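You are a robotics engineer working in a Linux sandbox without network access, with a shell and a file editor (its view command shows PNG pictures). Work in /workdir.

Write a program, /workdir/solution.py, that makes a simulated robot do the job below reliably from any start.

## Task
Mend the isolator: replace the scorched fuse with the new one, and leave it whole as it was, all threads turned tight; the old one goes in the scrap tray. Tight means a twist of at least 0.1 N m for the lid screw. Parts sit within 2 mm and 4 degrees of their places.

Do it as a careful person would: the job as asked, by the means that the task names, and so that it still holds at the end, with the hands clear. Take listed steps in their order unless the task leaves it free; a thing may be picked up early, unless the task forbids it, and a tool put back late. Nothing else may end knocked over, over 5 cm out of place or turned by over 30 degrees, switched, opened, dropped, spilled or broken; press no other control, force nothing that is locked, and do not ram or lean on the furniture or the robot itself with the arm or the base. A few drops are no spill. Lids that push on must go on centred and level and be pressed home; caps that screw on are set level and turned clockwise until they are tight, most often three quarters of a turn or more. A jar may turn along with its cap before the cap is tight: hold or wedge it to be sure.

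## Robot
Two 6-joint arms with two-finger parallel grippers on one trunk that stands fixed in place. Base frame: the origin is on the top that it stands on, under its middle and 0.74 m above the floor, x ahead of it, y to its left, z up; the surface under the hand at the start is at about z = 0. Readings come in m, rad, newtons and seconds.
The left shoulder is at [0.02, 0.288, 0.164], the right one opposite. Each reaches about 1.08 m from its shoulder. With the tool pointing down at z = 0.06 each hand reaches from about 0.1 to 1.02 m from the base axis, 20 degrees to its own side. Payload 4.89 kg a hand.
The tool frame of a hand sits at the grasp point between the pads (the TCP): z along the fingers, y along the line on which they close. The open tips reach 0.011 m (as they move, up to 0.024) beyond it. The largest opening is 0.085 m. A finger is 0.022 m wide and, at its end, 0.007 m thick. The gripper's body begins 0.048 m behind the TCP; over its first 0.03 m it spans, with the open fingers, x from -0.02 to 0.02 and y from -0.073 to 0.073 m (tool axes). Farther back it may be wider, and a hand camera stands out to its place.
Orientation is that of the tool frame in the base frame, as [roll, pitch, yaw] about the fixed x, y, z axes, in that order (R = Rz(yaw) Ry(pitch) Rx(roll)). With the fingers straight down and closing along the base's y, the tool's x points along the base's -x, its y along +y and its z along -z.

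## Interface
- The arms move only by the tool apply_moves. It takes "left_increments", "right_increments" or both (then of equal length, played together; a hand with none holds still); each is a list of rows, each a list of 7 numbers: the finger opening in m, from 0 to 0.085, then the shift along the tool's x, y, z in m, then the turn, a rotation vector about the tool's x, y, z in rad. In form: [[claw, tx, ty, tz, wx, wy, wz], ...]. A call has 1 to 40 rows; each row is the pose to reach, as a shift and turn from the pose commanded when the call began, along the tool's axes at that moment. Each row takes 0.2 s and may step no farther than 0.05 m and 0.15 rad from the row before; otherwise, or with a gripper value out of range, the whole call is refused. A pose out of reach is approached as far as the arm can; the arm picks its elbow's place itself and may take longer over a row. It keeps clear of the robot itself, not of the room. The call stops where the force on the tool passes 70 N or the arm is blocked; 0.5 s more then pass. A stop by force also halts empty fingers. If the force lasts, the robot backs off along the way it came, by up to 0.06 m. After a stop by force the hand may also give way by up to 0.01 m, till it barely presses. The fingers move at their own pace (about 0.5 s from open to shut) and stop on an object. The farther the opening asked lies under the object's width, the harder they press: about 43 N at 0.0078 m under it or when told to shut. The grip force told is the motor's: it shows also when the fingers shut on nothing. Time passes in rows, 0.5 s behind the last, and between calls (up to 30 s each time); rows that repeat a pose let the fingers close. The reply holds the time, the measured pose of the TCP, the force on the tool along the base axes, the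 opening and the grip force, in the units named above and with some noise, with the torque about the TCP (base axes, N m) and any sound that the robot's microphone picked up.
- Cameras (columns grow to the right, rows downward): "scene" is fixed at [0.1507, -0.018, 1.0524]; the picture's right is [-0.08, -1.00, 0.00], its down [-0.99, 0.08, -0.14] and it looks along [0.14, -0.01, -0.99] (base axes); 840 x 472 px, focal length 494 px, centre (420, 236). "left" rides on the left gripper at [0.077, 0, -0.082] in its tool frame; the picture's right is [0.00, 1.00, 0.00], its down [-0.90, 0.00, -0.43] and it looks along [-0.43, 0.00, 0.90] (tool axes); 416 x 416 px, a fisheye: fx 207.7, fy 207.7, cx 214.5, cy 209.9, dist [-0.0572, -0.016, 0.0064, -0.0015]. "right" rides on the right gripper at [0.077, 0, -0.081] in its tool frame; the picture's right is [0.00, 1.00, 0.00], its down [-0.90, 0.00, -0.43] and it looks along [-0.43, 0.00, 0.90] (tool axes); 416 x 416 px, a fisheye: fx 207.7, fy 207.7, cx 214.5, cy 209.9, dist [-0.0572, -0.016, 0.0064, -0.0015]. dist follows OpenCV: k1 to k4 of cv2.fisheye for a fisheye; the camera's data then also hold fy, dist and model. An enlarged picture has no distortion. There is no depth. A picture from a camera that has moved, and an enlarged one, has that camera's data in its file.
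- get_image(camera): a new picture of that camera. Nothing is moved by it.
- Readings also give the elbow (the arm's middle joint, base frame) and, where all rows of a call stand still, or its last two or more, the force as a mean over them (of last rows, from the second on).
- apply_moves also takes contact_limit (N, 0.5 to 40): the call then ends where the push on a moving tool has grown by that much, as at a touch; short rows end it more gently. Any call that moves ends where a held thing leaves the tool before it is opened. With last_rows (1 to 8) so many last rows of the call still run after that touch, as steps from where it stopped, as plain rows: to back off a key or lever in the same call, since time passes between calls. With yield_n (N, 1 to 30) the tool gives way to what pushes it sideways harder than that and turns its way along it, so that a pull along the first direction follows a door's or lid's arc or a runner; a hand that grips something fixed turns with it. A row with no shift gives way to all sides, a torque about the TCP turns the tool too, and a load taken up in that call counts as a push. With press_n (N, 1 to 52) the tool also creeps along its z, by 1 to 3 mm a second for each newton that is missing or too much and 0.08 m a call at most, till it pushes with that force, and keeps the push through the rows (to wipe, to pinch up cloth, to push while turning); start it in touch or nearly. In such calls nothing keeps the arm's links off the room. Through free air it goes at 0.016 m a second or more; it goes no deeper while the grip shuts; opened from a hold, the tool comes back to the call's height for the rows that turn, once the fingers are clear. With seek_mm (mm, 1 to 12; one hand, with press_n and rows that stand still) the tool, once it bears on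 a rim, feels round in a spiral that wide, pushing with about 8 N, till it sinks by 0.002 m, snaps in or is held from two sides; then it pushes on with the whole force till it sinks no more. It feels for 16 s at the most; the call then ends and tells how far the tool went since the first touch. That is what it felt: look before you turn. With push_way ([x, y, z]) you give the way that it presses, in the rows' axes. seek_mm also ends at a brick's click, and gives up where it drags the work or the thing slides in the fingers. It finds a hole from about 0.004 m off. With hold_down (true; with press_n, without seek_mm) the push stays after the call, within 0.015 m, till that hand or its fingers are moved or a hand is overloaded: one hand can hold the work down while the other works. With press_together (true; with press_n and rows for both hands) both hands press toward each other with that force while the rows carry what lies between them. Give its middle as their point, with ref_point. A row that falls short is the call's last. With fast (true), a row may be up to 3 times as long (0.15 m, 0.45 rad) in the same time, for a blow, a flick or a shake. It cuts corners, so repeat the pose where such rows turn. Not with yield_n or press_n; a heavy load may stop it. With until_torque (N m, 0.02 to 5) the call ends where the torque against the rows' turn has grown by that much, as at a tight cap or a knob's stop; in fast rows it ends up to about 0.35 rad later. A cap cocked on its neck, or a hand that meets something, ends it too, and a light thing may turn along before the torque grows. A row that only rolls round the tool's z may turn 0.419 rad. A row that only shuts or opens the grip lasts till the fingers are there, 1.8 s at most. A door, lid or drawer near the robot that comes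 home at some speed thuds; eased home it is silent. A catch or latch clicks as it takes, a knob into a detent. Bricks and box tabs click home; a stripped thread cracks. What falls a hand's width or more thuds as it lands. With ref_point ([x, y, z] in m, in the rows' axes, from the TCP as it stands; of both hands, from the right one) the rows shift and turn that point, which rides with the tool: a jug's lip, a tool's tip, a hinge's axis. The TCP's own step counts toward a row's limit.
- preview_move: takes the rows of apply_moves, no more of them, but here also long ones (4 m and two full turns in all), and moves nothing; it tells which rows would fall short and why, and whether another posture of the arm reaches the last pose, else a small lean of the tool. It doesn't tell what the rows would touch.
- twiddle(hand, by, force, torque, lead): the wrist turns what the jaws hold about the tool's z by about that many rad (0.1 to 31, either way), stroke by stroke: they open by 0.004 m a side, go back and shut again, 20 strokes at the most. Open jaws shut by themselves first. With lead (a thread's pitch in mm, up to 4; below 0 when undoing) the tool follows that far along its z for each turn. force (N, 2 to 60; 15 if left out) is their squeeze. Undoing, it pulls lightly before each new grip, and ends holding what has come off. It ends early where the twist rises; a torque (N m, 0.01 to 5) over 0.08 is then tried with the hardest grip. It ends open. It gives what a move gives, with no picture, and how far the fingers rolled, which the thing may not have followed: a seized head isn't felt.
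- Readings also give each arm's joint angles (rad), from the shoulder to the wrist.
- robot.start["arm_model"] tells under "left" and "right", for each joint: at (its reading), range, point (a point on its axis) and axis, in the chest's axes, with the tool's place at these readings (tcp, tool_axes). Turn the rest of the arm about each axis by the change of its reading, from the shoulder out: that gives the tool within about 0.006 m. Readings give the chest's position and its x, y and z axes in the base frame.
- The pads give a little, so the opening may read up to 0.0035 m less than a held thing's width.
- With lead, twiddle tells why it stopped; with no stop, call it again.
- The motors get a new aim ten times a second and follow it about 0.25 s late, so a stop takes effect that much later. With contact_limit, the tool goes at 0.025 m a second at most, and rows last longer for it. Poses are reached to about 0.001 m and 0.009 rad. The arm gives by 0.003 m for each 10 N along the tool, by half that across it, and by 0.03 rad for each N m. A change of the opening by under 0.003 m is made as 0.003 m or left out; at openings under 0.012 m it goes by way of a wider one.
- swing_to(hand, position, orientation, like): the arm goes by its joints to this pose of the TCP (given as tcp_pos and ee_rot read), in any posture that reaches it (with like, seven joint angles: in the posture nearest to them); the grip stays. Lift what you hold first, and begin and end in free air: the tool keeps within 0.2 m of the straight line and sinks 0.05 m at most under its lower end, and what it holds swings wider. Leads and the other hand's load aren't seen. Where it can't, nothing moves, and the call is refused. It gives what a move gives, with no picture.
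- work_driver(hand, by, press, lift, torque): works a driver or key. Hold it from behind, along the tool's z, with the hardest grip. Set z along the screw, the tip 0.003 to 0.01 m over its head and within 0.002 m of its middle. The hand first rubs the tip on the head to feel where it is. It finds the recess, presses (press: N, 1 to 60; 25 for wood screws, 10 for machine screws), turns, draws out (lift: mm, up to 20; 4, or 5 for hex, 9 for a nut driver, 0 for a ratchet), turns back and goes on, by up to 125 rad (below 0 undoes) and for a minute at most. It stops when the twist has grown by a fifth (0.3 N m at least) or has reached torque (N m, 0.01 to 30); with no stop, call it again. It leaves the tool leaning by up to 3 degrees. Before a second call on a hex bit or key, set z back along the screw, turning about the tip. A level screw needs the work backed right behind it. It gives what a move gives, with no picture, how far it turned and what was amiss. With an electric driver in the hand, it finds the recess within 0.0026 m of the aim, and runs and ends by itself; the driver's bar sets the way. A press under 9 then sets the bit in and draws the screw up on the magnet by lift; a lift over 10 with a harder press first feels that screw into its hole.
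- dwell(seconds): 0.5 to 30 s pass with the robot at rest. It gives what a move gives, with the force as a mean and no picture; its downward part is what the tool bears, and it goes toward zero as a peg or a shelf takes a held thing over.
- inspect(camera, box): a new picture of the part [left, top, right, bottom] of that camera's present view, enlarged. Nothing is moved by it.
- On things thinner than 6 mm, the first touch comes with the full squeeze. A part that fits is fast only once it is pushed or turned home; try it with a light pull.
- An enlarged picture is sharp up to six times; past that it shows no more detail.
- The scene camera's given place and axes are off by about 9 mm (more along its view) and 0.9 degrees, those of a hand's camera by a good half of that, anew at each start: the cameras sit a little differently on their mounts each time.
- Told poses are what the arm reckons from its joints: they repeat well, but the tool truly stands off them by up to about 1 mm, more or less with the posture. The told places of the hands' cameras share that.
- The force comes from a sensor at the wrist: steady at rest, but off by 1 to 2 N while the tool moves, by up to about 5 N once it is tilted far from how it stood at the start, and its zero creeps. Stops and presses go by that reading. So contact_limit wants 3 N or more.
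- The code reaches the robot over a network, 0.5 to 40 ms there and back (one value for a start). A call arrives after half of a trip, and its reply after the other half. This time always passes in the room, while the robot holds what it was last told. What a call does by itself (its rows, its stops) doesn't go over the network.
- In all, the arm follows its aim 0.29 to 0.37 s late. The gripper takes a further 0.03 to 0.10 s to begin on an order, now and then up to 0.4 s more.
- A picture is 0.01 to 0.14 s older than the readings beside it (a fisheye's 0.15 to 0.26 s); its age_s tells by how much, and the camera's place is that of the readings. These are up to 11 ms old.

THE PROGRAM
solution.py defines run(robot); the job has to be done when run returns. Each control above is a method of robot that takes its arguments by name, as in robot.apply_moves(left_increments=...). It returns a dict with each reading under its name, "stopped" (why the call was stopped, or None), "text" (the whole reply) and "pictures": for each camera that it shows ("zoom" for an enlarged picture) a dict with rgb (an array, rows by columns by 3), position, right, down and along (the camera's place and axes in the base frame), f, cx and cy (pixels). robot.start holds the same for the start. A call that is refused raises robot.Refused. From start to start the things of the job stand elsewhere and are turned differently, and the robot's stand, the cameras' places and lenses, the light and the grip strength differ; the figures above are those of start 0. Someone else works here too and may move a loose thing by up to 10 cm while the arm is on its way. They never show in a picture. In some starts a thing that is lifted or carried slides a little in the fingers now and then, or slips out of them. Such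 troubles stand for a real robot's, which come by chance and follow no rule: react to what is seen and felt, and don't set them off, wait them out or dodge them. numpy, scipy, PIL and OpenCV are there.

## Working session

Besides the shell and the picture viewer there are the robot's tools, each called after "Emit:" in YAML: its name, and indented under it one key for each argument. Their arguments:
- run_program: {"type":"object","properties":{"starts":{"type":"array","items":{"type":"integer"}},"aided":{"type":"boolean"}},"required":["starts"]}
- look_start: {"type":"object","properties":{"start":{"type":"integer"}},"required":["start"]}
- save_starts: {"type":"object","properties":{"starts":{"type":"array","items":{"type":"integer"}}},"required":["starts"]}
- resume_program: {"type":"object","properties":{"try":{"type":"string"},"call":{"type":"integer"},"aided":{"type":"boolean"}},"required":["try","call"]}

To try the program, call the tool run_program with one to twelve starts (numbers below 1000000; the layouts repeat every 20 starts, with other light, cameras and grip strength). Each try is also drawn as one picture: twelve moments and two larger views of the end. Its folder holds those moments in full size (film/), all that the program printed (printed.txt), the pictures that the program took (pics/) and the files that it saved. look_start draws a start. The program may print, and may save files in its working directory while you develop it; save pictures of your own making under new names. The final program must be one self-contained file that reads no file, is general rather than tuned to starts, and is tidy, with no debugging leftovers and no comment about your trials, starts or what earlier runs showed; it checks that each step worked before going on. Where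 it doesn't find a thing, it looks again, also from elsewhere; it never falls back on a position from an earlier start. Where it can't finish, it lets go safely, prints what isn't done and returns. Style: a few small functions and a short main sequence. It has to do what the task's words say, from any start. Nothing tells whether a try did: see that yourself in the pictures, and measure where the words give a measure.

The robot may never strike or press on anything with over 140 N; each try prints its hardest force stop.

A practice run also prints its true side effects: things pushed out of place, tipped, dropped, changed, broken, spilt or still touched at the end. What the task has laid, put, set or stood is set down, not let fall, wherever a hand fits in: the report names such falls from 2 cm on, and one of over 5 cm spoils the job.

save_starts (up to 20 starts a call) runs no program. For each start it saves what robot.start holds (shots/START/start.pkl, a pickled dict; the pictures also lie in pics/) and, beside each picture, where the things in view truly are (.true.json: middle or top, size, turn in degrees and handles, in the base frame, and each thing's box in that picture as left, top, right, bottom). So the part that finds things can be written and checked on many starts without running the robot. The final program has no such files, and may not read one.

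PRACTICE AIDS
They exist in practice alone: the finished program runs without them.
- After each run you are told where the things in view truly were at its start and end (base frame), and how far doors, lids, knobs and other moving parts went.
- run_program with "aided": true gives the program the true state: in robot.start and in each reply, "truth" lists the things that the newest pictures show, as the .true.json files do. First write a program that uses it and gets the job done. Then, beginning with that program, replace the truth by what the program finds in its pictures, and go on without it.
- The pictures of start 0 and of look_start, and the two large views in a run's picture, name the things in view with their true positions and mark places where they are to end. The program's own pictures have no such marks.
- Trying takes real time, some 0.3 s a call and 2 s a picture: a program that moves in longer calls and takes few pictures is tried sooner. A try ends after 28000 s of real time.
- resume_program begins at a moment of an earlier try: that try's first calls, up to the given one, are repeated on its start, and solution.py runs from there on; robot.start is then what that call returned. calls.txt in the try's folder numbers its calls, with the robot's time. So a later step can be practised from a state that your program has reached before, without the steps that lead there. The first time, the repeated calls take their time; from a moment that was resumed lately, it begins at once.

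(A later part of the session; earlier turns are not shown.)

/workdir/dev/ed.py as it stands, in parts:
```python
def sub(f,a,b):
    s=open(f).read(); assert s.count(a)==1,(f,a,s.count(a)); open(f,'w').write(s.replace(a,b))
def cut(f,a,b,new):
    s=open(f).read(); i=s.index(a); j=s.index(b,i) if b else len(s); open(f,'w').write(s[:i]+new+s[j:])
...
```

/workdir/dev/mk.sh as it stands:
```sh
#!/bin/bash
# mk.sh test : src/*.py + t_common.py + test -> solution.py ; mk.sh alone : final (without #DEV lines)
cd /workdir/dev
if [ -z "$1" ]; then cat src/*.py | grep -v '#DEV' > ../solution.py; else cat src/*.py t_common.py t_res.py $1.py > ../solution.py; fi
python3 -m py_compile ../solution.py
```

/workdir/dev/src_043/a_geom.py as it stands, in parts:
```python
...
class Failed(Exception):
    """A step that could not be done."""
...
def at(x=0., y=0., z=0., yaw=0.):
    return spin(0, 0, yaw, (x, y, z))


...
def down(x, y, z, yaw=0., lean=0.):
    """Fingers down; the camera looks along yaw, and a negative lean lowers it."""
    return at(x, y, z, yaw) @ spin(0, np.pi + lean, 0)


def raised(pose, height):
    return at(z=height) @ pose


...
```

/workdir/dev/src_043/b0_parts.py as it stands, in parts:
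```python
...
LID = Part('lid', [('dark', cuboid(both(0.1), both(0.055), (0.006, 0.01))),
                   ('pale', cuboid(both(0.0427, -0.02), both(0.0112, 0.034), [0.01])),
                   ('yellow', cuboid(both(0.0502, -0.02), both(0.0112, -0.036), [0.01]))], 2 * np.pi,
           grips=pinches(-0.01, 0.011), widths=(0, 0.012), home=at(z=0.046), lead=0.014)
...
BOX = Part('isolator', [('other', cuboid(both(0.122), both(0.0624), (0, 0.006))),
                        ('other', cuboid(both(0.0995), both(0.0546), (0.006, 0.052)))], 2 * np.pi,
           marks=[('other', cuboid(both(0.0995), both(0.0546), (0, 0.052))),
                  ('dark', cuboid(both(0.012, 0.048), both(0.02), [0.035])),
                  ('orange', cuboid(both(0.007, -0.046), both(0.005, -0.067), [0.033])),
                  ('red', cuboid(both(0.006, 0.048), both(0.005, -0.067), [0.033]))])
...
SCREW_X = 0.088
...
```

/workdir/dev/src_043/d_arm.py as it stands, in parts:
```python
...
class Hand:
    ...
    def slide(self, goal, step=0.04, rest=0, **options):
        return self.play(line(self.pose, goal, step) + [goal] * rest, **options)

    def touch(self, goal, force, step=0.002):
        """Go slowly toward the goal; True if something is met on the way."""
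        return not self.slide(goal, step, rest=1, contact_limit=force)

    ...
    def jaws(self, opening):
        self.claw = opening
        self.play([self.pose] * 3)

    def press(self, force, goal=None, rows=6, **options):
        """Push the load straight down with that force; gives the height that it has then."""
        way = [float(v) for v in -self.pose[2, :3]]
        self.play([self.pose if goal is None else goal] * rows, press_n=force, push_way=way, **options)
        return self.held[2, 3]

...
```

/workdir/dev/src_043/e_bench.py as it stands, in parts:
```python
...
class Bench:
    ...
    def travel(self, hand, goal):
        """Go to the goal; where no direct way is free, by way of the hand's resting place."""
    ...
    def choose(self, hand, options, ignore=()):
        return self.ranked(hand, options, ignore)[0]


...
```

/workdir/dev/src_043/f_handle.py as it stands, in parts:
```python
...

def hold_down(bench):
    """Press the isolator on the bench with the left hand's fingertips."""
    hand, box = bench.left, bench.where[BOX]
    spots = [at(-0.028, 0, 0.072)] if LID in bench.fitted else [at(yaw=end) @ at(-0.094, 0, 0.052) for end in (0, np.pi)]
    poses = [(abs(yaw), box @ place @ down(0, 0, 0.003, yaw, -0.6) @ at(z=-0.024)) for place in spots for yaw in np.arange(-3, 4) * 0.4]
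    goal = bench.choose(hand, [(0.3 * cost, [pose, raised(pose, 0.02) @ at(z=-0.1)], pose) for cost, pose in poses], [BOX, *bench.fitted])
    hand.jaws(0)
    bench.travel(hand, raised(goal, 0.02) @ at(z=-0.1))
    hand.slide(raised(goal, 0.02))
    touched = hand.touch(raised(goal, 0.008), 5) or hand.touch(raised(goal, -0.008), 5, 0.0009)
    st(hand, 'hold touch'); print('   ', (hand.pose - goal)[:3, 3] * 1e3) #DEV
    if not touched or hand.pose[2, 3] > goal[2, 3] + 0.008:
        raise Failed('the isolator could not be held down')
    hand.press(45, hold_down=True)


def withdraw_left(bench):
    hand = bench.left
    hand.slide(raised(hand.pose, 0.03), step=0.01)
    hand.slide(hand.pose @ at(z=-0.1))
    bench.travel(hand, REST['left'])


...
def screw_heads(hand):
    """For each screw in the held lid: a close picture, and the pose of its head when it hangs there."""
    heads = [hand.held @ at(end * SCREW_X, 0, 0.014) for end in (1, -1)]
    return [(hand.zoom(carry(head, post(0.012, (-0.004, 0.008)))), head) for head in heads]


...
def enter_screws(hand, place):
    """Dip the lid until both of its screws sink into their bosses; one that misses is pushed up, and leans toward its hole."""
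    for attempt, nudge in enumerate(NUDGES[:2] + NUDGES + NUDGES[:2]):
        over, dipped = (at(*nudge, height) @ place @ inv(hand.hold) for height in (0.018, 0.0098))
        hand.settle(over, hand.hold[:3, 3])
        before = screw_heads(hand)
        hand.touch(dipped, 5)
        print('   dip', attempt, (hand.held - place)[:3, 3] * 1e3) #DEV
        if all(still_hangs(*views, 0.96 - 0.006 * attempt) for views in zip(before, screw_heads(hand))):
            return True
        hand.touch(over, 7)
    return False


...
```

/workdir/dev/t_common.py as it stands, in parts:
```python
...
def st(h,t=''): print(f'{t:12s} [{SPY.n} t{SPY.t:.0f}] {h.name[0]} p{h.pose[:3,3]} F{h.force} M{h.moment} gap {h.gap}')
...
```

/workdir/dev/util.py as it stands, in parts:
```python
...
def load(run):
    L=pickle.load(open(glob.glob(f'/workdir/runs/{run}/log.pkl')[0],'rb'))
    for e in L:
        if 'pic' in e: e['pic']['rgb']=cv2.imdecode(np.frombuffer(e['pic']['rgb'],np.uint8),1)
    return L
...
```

```bash
cd /workdir/dev; python3 - <<'E'
import json,glob
d=json.load(open('/workdir/shots/0/pics/000_scene.true.json'))
print(d.keys() if isinstance(d,dict) else '')
for k,v in d.items():
    if isinstance(v,list):
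        for t in v:
            if isinstance(t,dict) and 'lid' in t['name']: print(t)
E
cat > e50.py <<'E'
from ed import *
sub(F,"at(end * SCREW_X, 0, 0.014)","at(end * SCREW_X, 0, 0.0115)")
sub(F,"0.96 - 0.006 * attempt","0.96 - 0.003 * attempt")
cut(F,"def hold_down(bench):","def withdraw_left",'''def hold_down(bench):
    """Press the isolator on the bench with the left hand's fingertips: on the lid's handle, else on a screw's boss."""
    hand, box = bench.left, bench.where[BOX]
    bosses = [box @ at(yaw=end) @ at(-SCREW_X, 0, 0.052) for end in (0, np.pi)]
    options = []
    for place in [box @ at(-0.035, 0, 0.072)] if LID in bench.fitted else bosses:
        for yaw in np.arange(-3, 4) * 0.4:
            pose = place @ down(0, 0, 0, yaw, -0.6) @ at(-0.011, 0, -0.024)
            options.append((0.3 * abs(yaw), [pose, raised(pose, 0.017) @ at(z=-0.1)], pose))
    goal = bench.choose(hand, options, [BOX, *bench.fitted])
    hand.jaws(0)
    bench.travel(hand, raised(goal, 0.017) @ at(z=-0.1))
    hand.slide(raised(goal, 0.017))
    touched = hand.touch(raised(goal, 0.005), 5) or hand.touch(raised(goal, -0.008), 5, 0.0009)
    st(hand, 'hold touch'); print('   ', (hand.pose - goal)[:3, 3] * 1e3) #DEV
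    if not touched or hand.pose[2, 3] > goal[2, 3] + 0.005:
        raise Failed('the isolator could not be held down')
    hand.press(45, hold_down=True)


''')
E
PYTHONPATH=. python3 e50.py && ./mk.sh t5 && cat src/c_vision.py
```

```text
dict_keys(['time_s', 'things'])
{'name': 'isolator lid', 'centre': [0.225, -0.065, 0.059], 'size': [0.2, 0.11, 0.026], 'yaw': -84.0, 'tilt': 0, 'foot_top_z': [0.046, 0.072], 'box': [385, 238, 492, 311]}
{'name': 'lid screw', 'centre': [0.216, 0.023, 0.049], 'size': [0.011, 0.011, 0.022], 'yaw': -84.0, 'tilt': 0, 'foot_top_z': [0.038, 0.06]}
{'name': 'lid screw', 'centre': [0.235, -0.152, 0.049], 'size': [0.011, 0.011, 0.022], 'yaw': -84.0, 'tilt': 0, 'foot_top_z': [0.038, 0.06]}


# ---------------------------------------------------------------- seeing

# For each colour, the mix of red, green and blue that falls where a patch of it ends.
CONTRAST = {'orange': (1, -1, 0), 'red': (1, -1, 0), 'yellow': (0.5, 0.5, -1), 'blue': (-0.5, -0.5, 1),
            'pale': (1, 0, 0), 'dark': (0.5, -1, 0), 'other': (1, -1.5, 0.5), 'black': (-0.2, -0.2, -0.6),
            'green': (-1, 1.5, -0.5)}
GRID = np.stack(np.meshgrid(np.arange(-0.05, 0.8, 0.005), np.arange(-0.75, 0.6, 0.005), 0., indexing='ij'), -1)[:, :, 0]


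def ramp(value, low, high):
    return np.clip((value - low) / (high - low), 0, 1)


def sample(image, pixels, outside=0.):
    flat = pixels.reshape(-1, 2).astype(np.float32)
    flat = np.pad(flat, ((0, 1024 - len(flat) % 1024), (0, 0))).reshape(-1, 1024, 2)
    values = cv2.remap(image, flat, None, cv2.INTER_LINEAR, borderValue=outside)
    return values.ravel()[:pixels.size // 2].reshape(pixels.shape[:-1])


def camera_pose(data):
    return np.vstack([np.c_[data['right'], data['down'], data['along'], data['position']], [0, 0, 0, 1]])


def project(lens, points):
    """Pixels of points given in the camera's frame."""
    x, y, z = np.moveaxis(points, -1, 0)
    scale = 1 / np.maximum(z, 0.01)
    if lens.get('model') == 'fisheye':
        radius = np.hypot(x, y) + 1e-9
        angle = np.arctan2(radius, z)
        scale = angle * np.polyval([*lens['dist'][::-1], 1], angle ** 2) / radius
    return np.stack([lens['f'] * x * scale + lens['cx'], lens.get('fy', lens['f']) * y * scale + lens['cy']], -1)


class Picture:
    """A hand camera's picture, placed by the hand's pose and the camera's measured mounting error."""

    def __init__(self, data, hand_pose, gap, mount):
        self.data, self.hand_pose, self.gap = data, hand_pose, gap
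        self.rgb = cv2.GaussianBlur(data['rgb'].astype(np.float32), (0, 0), 0.7)
        self.told = camera_pose(data)
        self.to_camera = inv(self.told @ mount)
        self.clear = np.zeros(self.rgb.shape[:2], np.float32)
        self.clear[3:-3, 3:-3] = 1
        for sign in (1, -1):
            self.cover(carry(hand_pose, cuboid(both(0.012), sign * (gap / 2 + np.array([0, 0.01])), (-0.03, 0.026 - 1.8 * gap ** 2))))
            self.cover(carry(hand_pose, cuboid(both(0.016), sign * (gap / 2 + np.array([0.002, 0.035])), (-0.06, -0.012))))
        self.cover(carry(hand_pose, cuboid((-0.1, 0.02), both(0.075), (-0.065, -0.035))))

    def cover(self, points):
        cv2.fillConvexPoly(self.clear, cv2.convexHull(self.project(points).astype(np.int32)), 0)

    def project(self, points):
        return project(self.data, carry(self.to_camera, points))

    @cached_property
    def colours(self):
        """How much each pixel is of each colour, from 0 to 1."""
        red, green, blue = np.moveaxis(np.log(self.rgb + 8), -1, 0)
        warm, cool, light = red - green, blue - green, np.log(self.rgb.max(axis=2) + 8)
        mat = ramp(-warm, 0.17, 0.3) * ramp(-cool, -0.1, 0.03)
        on_mat = mat > 0.5
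        light -= np.median(light[on_mat]) if on_mat.mean() > 0.05 else np.log(135)
        tint = red - blue - (np.median((red - blue)[on_mat]) if on_mat.mean() > 0.05 else -0.3)
        grey = ramp(-np.hypot(warm, cool), -0.3, -0.15)
        return {'green': mat, 'other': 1 - mat,
                'orange': ramp(warm, 0.17, 0.3) * ramp(-cool, 0.08, 0.2),
                'red': ramp(warm, 0.45, 0.7) * ramp(cool, -0.35, -0.2),
                'yellow': ramp(-cool, 0.25, 0.45) * ramp(-np.abs(warm - 0.07), -0.28, -0.16),
                'blue': ramp(cool, 0.12, 0.3) * ramp(-warm, 0, 0.15),
                'pale': grey * ramp(light, -0.05, 0.2),
                'dark': grey * ramp(-light, -0.25, -0.05) * ramp(light, -1.2, -0.9),
                'black': ramp(-light, 0.5, 0.8),
                'white': grey * ramp(light, 0.2, 0.55),
                'lime': ramp(-warm, 0.3, 0.5) * ramp(-cool, 0.3, 0.42),
                'brown': ramp(-np.abs(tint - 0.57), -0.27, -0.15) * ramp(-light, -0.4, -0.2) * (1 - mat)}

    def likeness(self, colour, points, unseen=0.4):
        image = self.colours[colour] * self.clear + unseen * (1 - self.clear)
        return sample(image.astype(np.float32), self.project(points), unseen)

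    def flattened(self, pose, half):
        """The brightness over a square that lies round the origin of a pose."""
        steps = np.arange(-half, half, 0.0001)
        return sample(self.rgb[..., 0], self.project(carry(pose, np.stack(np.meshgrid(steps, steps, 0.), -1)[:, :, 0])))

    def pixels_per_metre(self, point):
        return self.data['f'] / norm(carry(self.to_camera, point))


def placed(poses, points):
    return points @ poses[:, :3, :3].transpose(0, 2, 1) + poses[:, None, :3, 3]


def search(picture, part, poses):
    """Score many poses of a part at once: its colours have to be where it is, and to end round its outline."""
    score = np.ones(len(poses))
    for colour, points in part.spots:
        score *= 0.1 + 0.9 * picture.likeness(colour, placed(poses, points)).mean(axis=1)
    ring = placed(poses, part.ring)
    far = ((ring - ring.mean(axis=1, keepdims=True)) * (ring - picture.told[:3, 3]))[..., :2].sum(axis=2) > 0
    ring[..., 2] += np.where(far, part.rise, -part.rise)
    return score ** (1 / len(part.spots)) * (1 - picture.likeness(part.marks[0][0], ring).mean(axis=1))


def lattice(centre, span, step, yaws, heights=(0,)):
    """Level poses round a centre pose."""
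    offsets = np.arange(-round(span / step), round(span / step) + 1) * step
    places = np.stack(np.meshgrid(offsets, offsets, heights), -1).reshape(-1, 3) + centre[:3, 3]
    return spread(places, [at(yaw=yaw) @ centre for yaw in yaws])


def spread(places, turns):
    poses = np.tile(np.array(turns), (len(places), 1, 1))
    poses[:, :3, 3] = np.repeat(places, len(turns), axis=0)
    return poses


def best_of(pictures, part, poses):
    """The pose that suits the pictures best, and its best score in any one of them."""
    chunks = np.array_split(poses, len(poses) // 20000 + 1)
    scores = np.array([np.concatenate([search(picture, part, chunk) for chunk in chunks]) for picture in pictures])
    best = (scores.mean(axis=0) + scores.max(axis=0)).argmax()
    return poses[best], scores[:, best].max()


def detect(pictures, part, height):
    """The likeliest level pose of a part anywhere on the mat, and its score."""
    colour, points = part.marks[-1]
    key, circle, found = points.mean(axis=0), post(1, [0])[::2], []
    for picture in pictures:
        places = GRID.reshape(-1, 3) + UP * (height + key[2])
        places = places[picture.likeness(colour, places[:, None] + 0.002 * circle, 0).mean(axis=1) > 0.4]
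        places = places[picture.likeness('green', places[:, None] + (norm(part.half[:2]) + 0.03) * circle).mean(axis=1) > 0.3]
        if len(places):
            poses = spread(places, [at(yaw=yaw) for yaw in np.arange(0, part.period, np.pi / 24)]) @ at(*-key)
            poses = lattice(best_of([picture], part, poses)[0], 0.02, 0.005, np.radians(np.arange(-16, 17, 4)))
            found.append(lattice(best_of([picture], part, poses)[0], 0.006, 0.002, np.radians(np.arange(-4, 5, 2))))
    return best_of(pictures, part, np.concatenate(found)) if found else (None, 0.)


def outlines(picture, patches, pose):
    """For each convex patch: its colour, and the visible points of its outline with their normals in the picture."""
    hulls = [picture.project(carry(pose, points)).astype(np.float32) for _, points in patches]
    for index, (colour, points) in enumerate(patches):
        order = cv2.convexHull(hulls[index], returnPoints=False).ravel()
        corners = hulls[index][np.r_[order, order[0]]]
        length = np.r_[0, np.cumsum(norm(np.diff(corners, axis=0), axis=1))]
        marks = np.linspace(0, length[-1], int(np.clip(length[-1] / 5, 16, 120)), endpoint=False) + 0.5
        rim = np.stack([np.interp(marks, length, axis) for axis in points[np.r_[order, order[0]]].T], 1)
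        along = np.diff(corners, axis=0)[np.minimum(np.searchsorted(length, marks) - 1, len(order) - 1)]
        normals = along[:, ::-1] * [1, -1] / (norm(along, axis=1, keepdims=True) + 1e-9)
        free = picture.clear.copy()
        for other, (tint, _) in enumerate(patches):
            if other > index or (other < index and tint == colour):
                cv2.fillConvexPoly(free, cv2.convexHull(hulls[other].round().astype(np.int32)), 0)
        seen = sample(free, picture.project(carry(pose, rim)) + 2 * normals) > 0.99
        if colour in CONTRAST:
            yield colour, rim[seen], normals[seen]


def edges(picture, patches, pose, reach):
    """Outline points, normals, and where along each normal the picture has the edge (nan: nowhere within reach)."""
    steps, found = np.arange(-round(2 * reach) - 2, round(2 * reach) + 3) / 2, []
    for colour, rim, normals in outlines(picture, patches, pose):
        if not len(rim):
            continue
        pixels = picture.project(carry(pose, rim))
        profile = sample(picture.rgb @ np.float32(CONTRAST[colour]), pixels[:, None] + steps[:, None] * normals[:, None], np.nan)
        fall = np.nan_to_num(profile[:, :-2] - profile[:, 2:])
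        peaks = (fall[:, 1:-1] >= fall[:, :-2]) & (fall[:, 1:-1] > fall[:, 2:])
        best = np.argmax(peaks * fall[:, 1:-1] * np.exp(-0.7 * (steps[2:-2] / reach) ** 2), axis=1)
        before, peak, after = (fall[np.arange(len(best)), best + k] for k in range(3))
        offset = steps[2:-2][best] + 0.25 * (before - after) / np.minimum(before - 2 * peak + after, -1e-6)
        offset[(peak < 2.5) | ~peaks[np.arange(len(best)), best]] = np.nan
        found.append((rim, normals, (pixels * normals).sum(1) + offset))
    return [np.concatenate(column) for column in zip(*found)] if found else (np.zeros((0, 3)), np.zeros((0, 2)), np.zeros(0))


def misfit(picture, pose, rim, normals, goal):
    return np.nan_to_num((picture.project(carry(pose, rim)) * normals).sum(1) - goal, nan=99.)


def sharpest(picture, part, poses):
    """Of poses round the middle one, the index of that whose colours and outline suit the picture best."""
    middle, falls = poses[len(poses) // 2], [np.zeros((len(poses), 1))]
    step = max(1., 0.0012 * picture.pixels_per_metre(carry(middle, part.middle)))
    for colour, rim, normals in outlines(picture, part.patches, middle):
        image = cv2.GaussianBlur(picture.rgb @ np.float32(CONTRAST[colour]), (0, 0), step / 2)
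        pixels = picture.project(placed(poses, rim))
        falls.append(sample(image, pixels - step * normals, np.nan) - sample(image, pixels + step * normals, np.nan))
    crisp = np.tanh(np.nan_to_num(np.hstack(falls)).clip(0) / 20).mean(axis=1)
    return (search(picture, part, poses) * (0.1 + crisp)).argmax()


def agreement(picture, patches, pose):
    """The share of the outline that lies on edges, in the direction where it is least."""
    within = max(1.2, 0.0006 * picture.pixels_per_metre(carry(pose, patches[0][1].mean(axis=0))))
    rim, normals, goal = edges(picture, patches, pose, 2 * within)
    good = normals[np.abs(misfit(picture, pose, rim, normals, goal)) < within]
    return np.linalg.eigvals(inv(normals.T @ normals + np.eye(2)) @ good.T @ good).real.min()


def fit(picture, patches, place, slack, reach=0.003):
    """The pose, made by place() of some numbers near zero, that lays the outline on the picture's edges.

    Each number is drawn toward zero as by one pixel's misfit where it is as large as its slack."""
    numbers = np.zeros(len(slack))
    scale = picture.pixels_per_metre(carry(place(numbers), patches[0][1].mean(axis=0)))
    for share in (1, 0.7, 0.4, 0.25):
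        width = max(reach * share * scale, 2.5)
        matches = edges(picture, patches, place(numbers), width)

        def errors(values):
            error = misfit(picture, place(values * slack), *matches)[np.isfinite(matches[2])]
            return np.r_[error, values]
        numbers = least_squares(errors, numbers / slack, loss='cauchy', f_scale=width / 4, max_nfev=20).x * slack
    return place(numbers)


def locate(picture, part, guess, span, heights=(0,), tilt=1e-5):
    """The pose of a resting part near a guess."""
    poses = lattice(guess, span, 0.002, np.arange(-8, 9) * min(0.002 / part.half.max(), 0.03), heights)
    near = poses[sharpest(picture, part, poses)] @ at(*part.middle)
    slack = np.array([0.005, 0.005, 0.005 if len(heights) > 1 else 1e-6, tilt, tilt, 0.1])
    return fit(picture, part.patches, lambda n: near @ spin(*n[3:], n[:3]) @ at(*-part.middle), slack)


def overlap(pictures, patches, poses, size=128):
    """Score poses, up to 1, by how well the patches cover their colours and how little of these lies just round them."""
    colours = sorted({colour for colour, _ in patches})
    votes, area = np.zeros((len(colours), len(poses))), np.full((len(colours), len(poses)), 10.)
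    for picture in pictures:
        for row, colour in enumerate(colours):
            match, clear = (cv2.resize(np.float32(image), (size, size), interpolation=cv2.INTER_AREA).ravel()
                            for image in (picture.colours[colour] * picture.clear, picture.clear))
            shapes = [(picture.project(placed(poses, points)) + 0.5) * size / len(picture.rgb) - 0.5
                      for tint, points in patches if tint == colour]
            shapes = [np.int32(16 * shape - 8 * np.sign(shape - shape.mean(axis=1, keepdims=True))) for shape in shapes]
            for index, group in enumerate(zip(*shapes)):
                mask = np.zeros((size, size), np.float32)
                for shape in group:
                    cv2.fillConvexPoly(mask, cv2.convexHull(shape), 1, shift=4)
                inside, halo = mask.ravel(), (cv2.dilate(mask, np.ones((7, 7))) - mask).ravel()
                votes[row, index] += inside @ match - (halo @ match) * (colour != 'other')
                area[row, index] += inside @ (0.7 * clear + 0.3)
    return np.prod(0.02 + (votes / area).clip(0), axis=0) ** (1 / len(colours))


def locate_fallen(pictures, part, last, span):
    """The pose, in any attitude, of a part that came down within the span of a pose, and its score."""
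    random, found, centre = np.random.default_rng(0), [], carry(last, part.middle)[:2]
    corners = np.vstack([part.corners, [0, 0, 0]]) - part.middle

    def poses(numbers, attitude):
        result = np.tile(np.eye(4), (len(numbers), 1, 1))
        result[:, :3, :3] = Rotation.from_euler('xyz', numbers[:, 3:]).as_matrix() @ attitude[:3, :3]
        result[:, :3, 3] = np.c_[numbers[:, :2], numbers[:, 2] - placed(result, corners)[..., 2].min(axis=1)]
        return result @ at(*-part.middle)
    for attitude in part.attitudes:
        numbers = random.normal(size=(3000, 6)) * random.choice([0.15, 0.4, 1], (3000, 1)) * [span, span, 0, 0.1, 0.1, 2]
        numbers += [*centre, 0, 0, 0, heading(last)]
        numbers[:, 2] = random.uniform(-0.02, 0.06, 3000)
        for step in np.geomspace(0.008, 0.0004, 24):
            numbers[:, :3] = numbers[:, :3].clip([*centre - 2 * span, 0], [*centre + 2 * span, 0.07])
            scores = overlap(pictures, part.hues, poses(numbers, attitude)) - numbers[:, 2]
            scores -= 0.03 * norm(numbers[:, 3:5], axis=1) + 0.03 * norm(numbers[:, :2] - centre, axis=1) / span
            order = np.argsort(-scores)[:24]
            best = poses(numbers[order], attitude)[0], scores[order[0]]
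            changes = random.normal(size=(288, 6)) * step * np.r_[1, 1, 2, [1.5 / part.half.max()] * 3]
            numbers = np.vstack([numbers[order], numbers[order].repeat(12, axis=0) + changes * (random.random((288, 6)) < 0.6)])
        found.append(best)
    return max(found, key=lambda result: result[1])


def calibrate(views, part, pose):
    """The camera's mounting error, from pictures of one resting part taken from all sides."""
    level = [*pose[:2, 3], heading(pose)]
    matches = []
    for picture in views:
        near = best_of([picture], part, lattice(pose, 0.03, 0.003, np.radians([-4, -2, 0, 2, 4]), (-0.012, 0, 0.012)))[0]
        near = locate(picture, part, near, 0.008, np.arange(-2, 3) * 0.006)
        matches.append(edges(picture, part.patches, near, 2.5))

    def errors(n):
        for picture in views:
            picture.to_camera = inv(picture.told @ spin(*n[3:6], n[6:9]))
        found = [misfit(picture, at(n[0], n[1], pose[2, 3], n[2]), *m)[np.isfinite(m[2])] for picture, m in zip(views, matches)]
        return np.r_[np.concatenate(found), n[3:6] / 0.02, n[6:9] / 0.01]
    result = least_squares(errors, [*level, 0, 0, 0, 0, 0, 0], x_scale='jac', loss='soft_l1')
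    result = least_squares(errors, result.x, x_scale='jac', loss='cauchy', f_scale=0.6)
    n = result.x
    return spin(*n[3:6], n[6:9]), at(n[0], n[1], pose[2, 3], n[2]), np.median(np.abs(result.fun))
```

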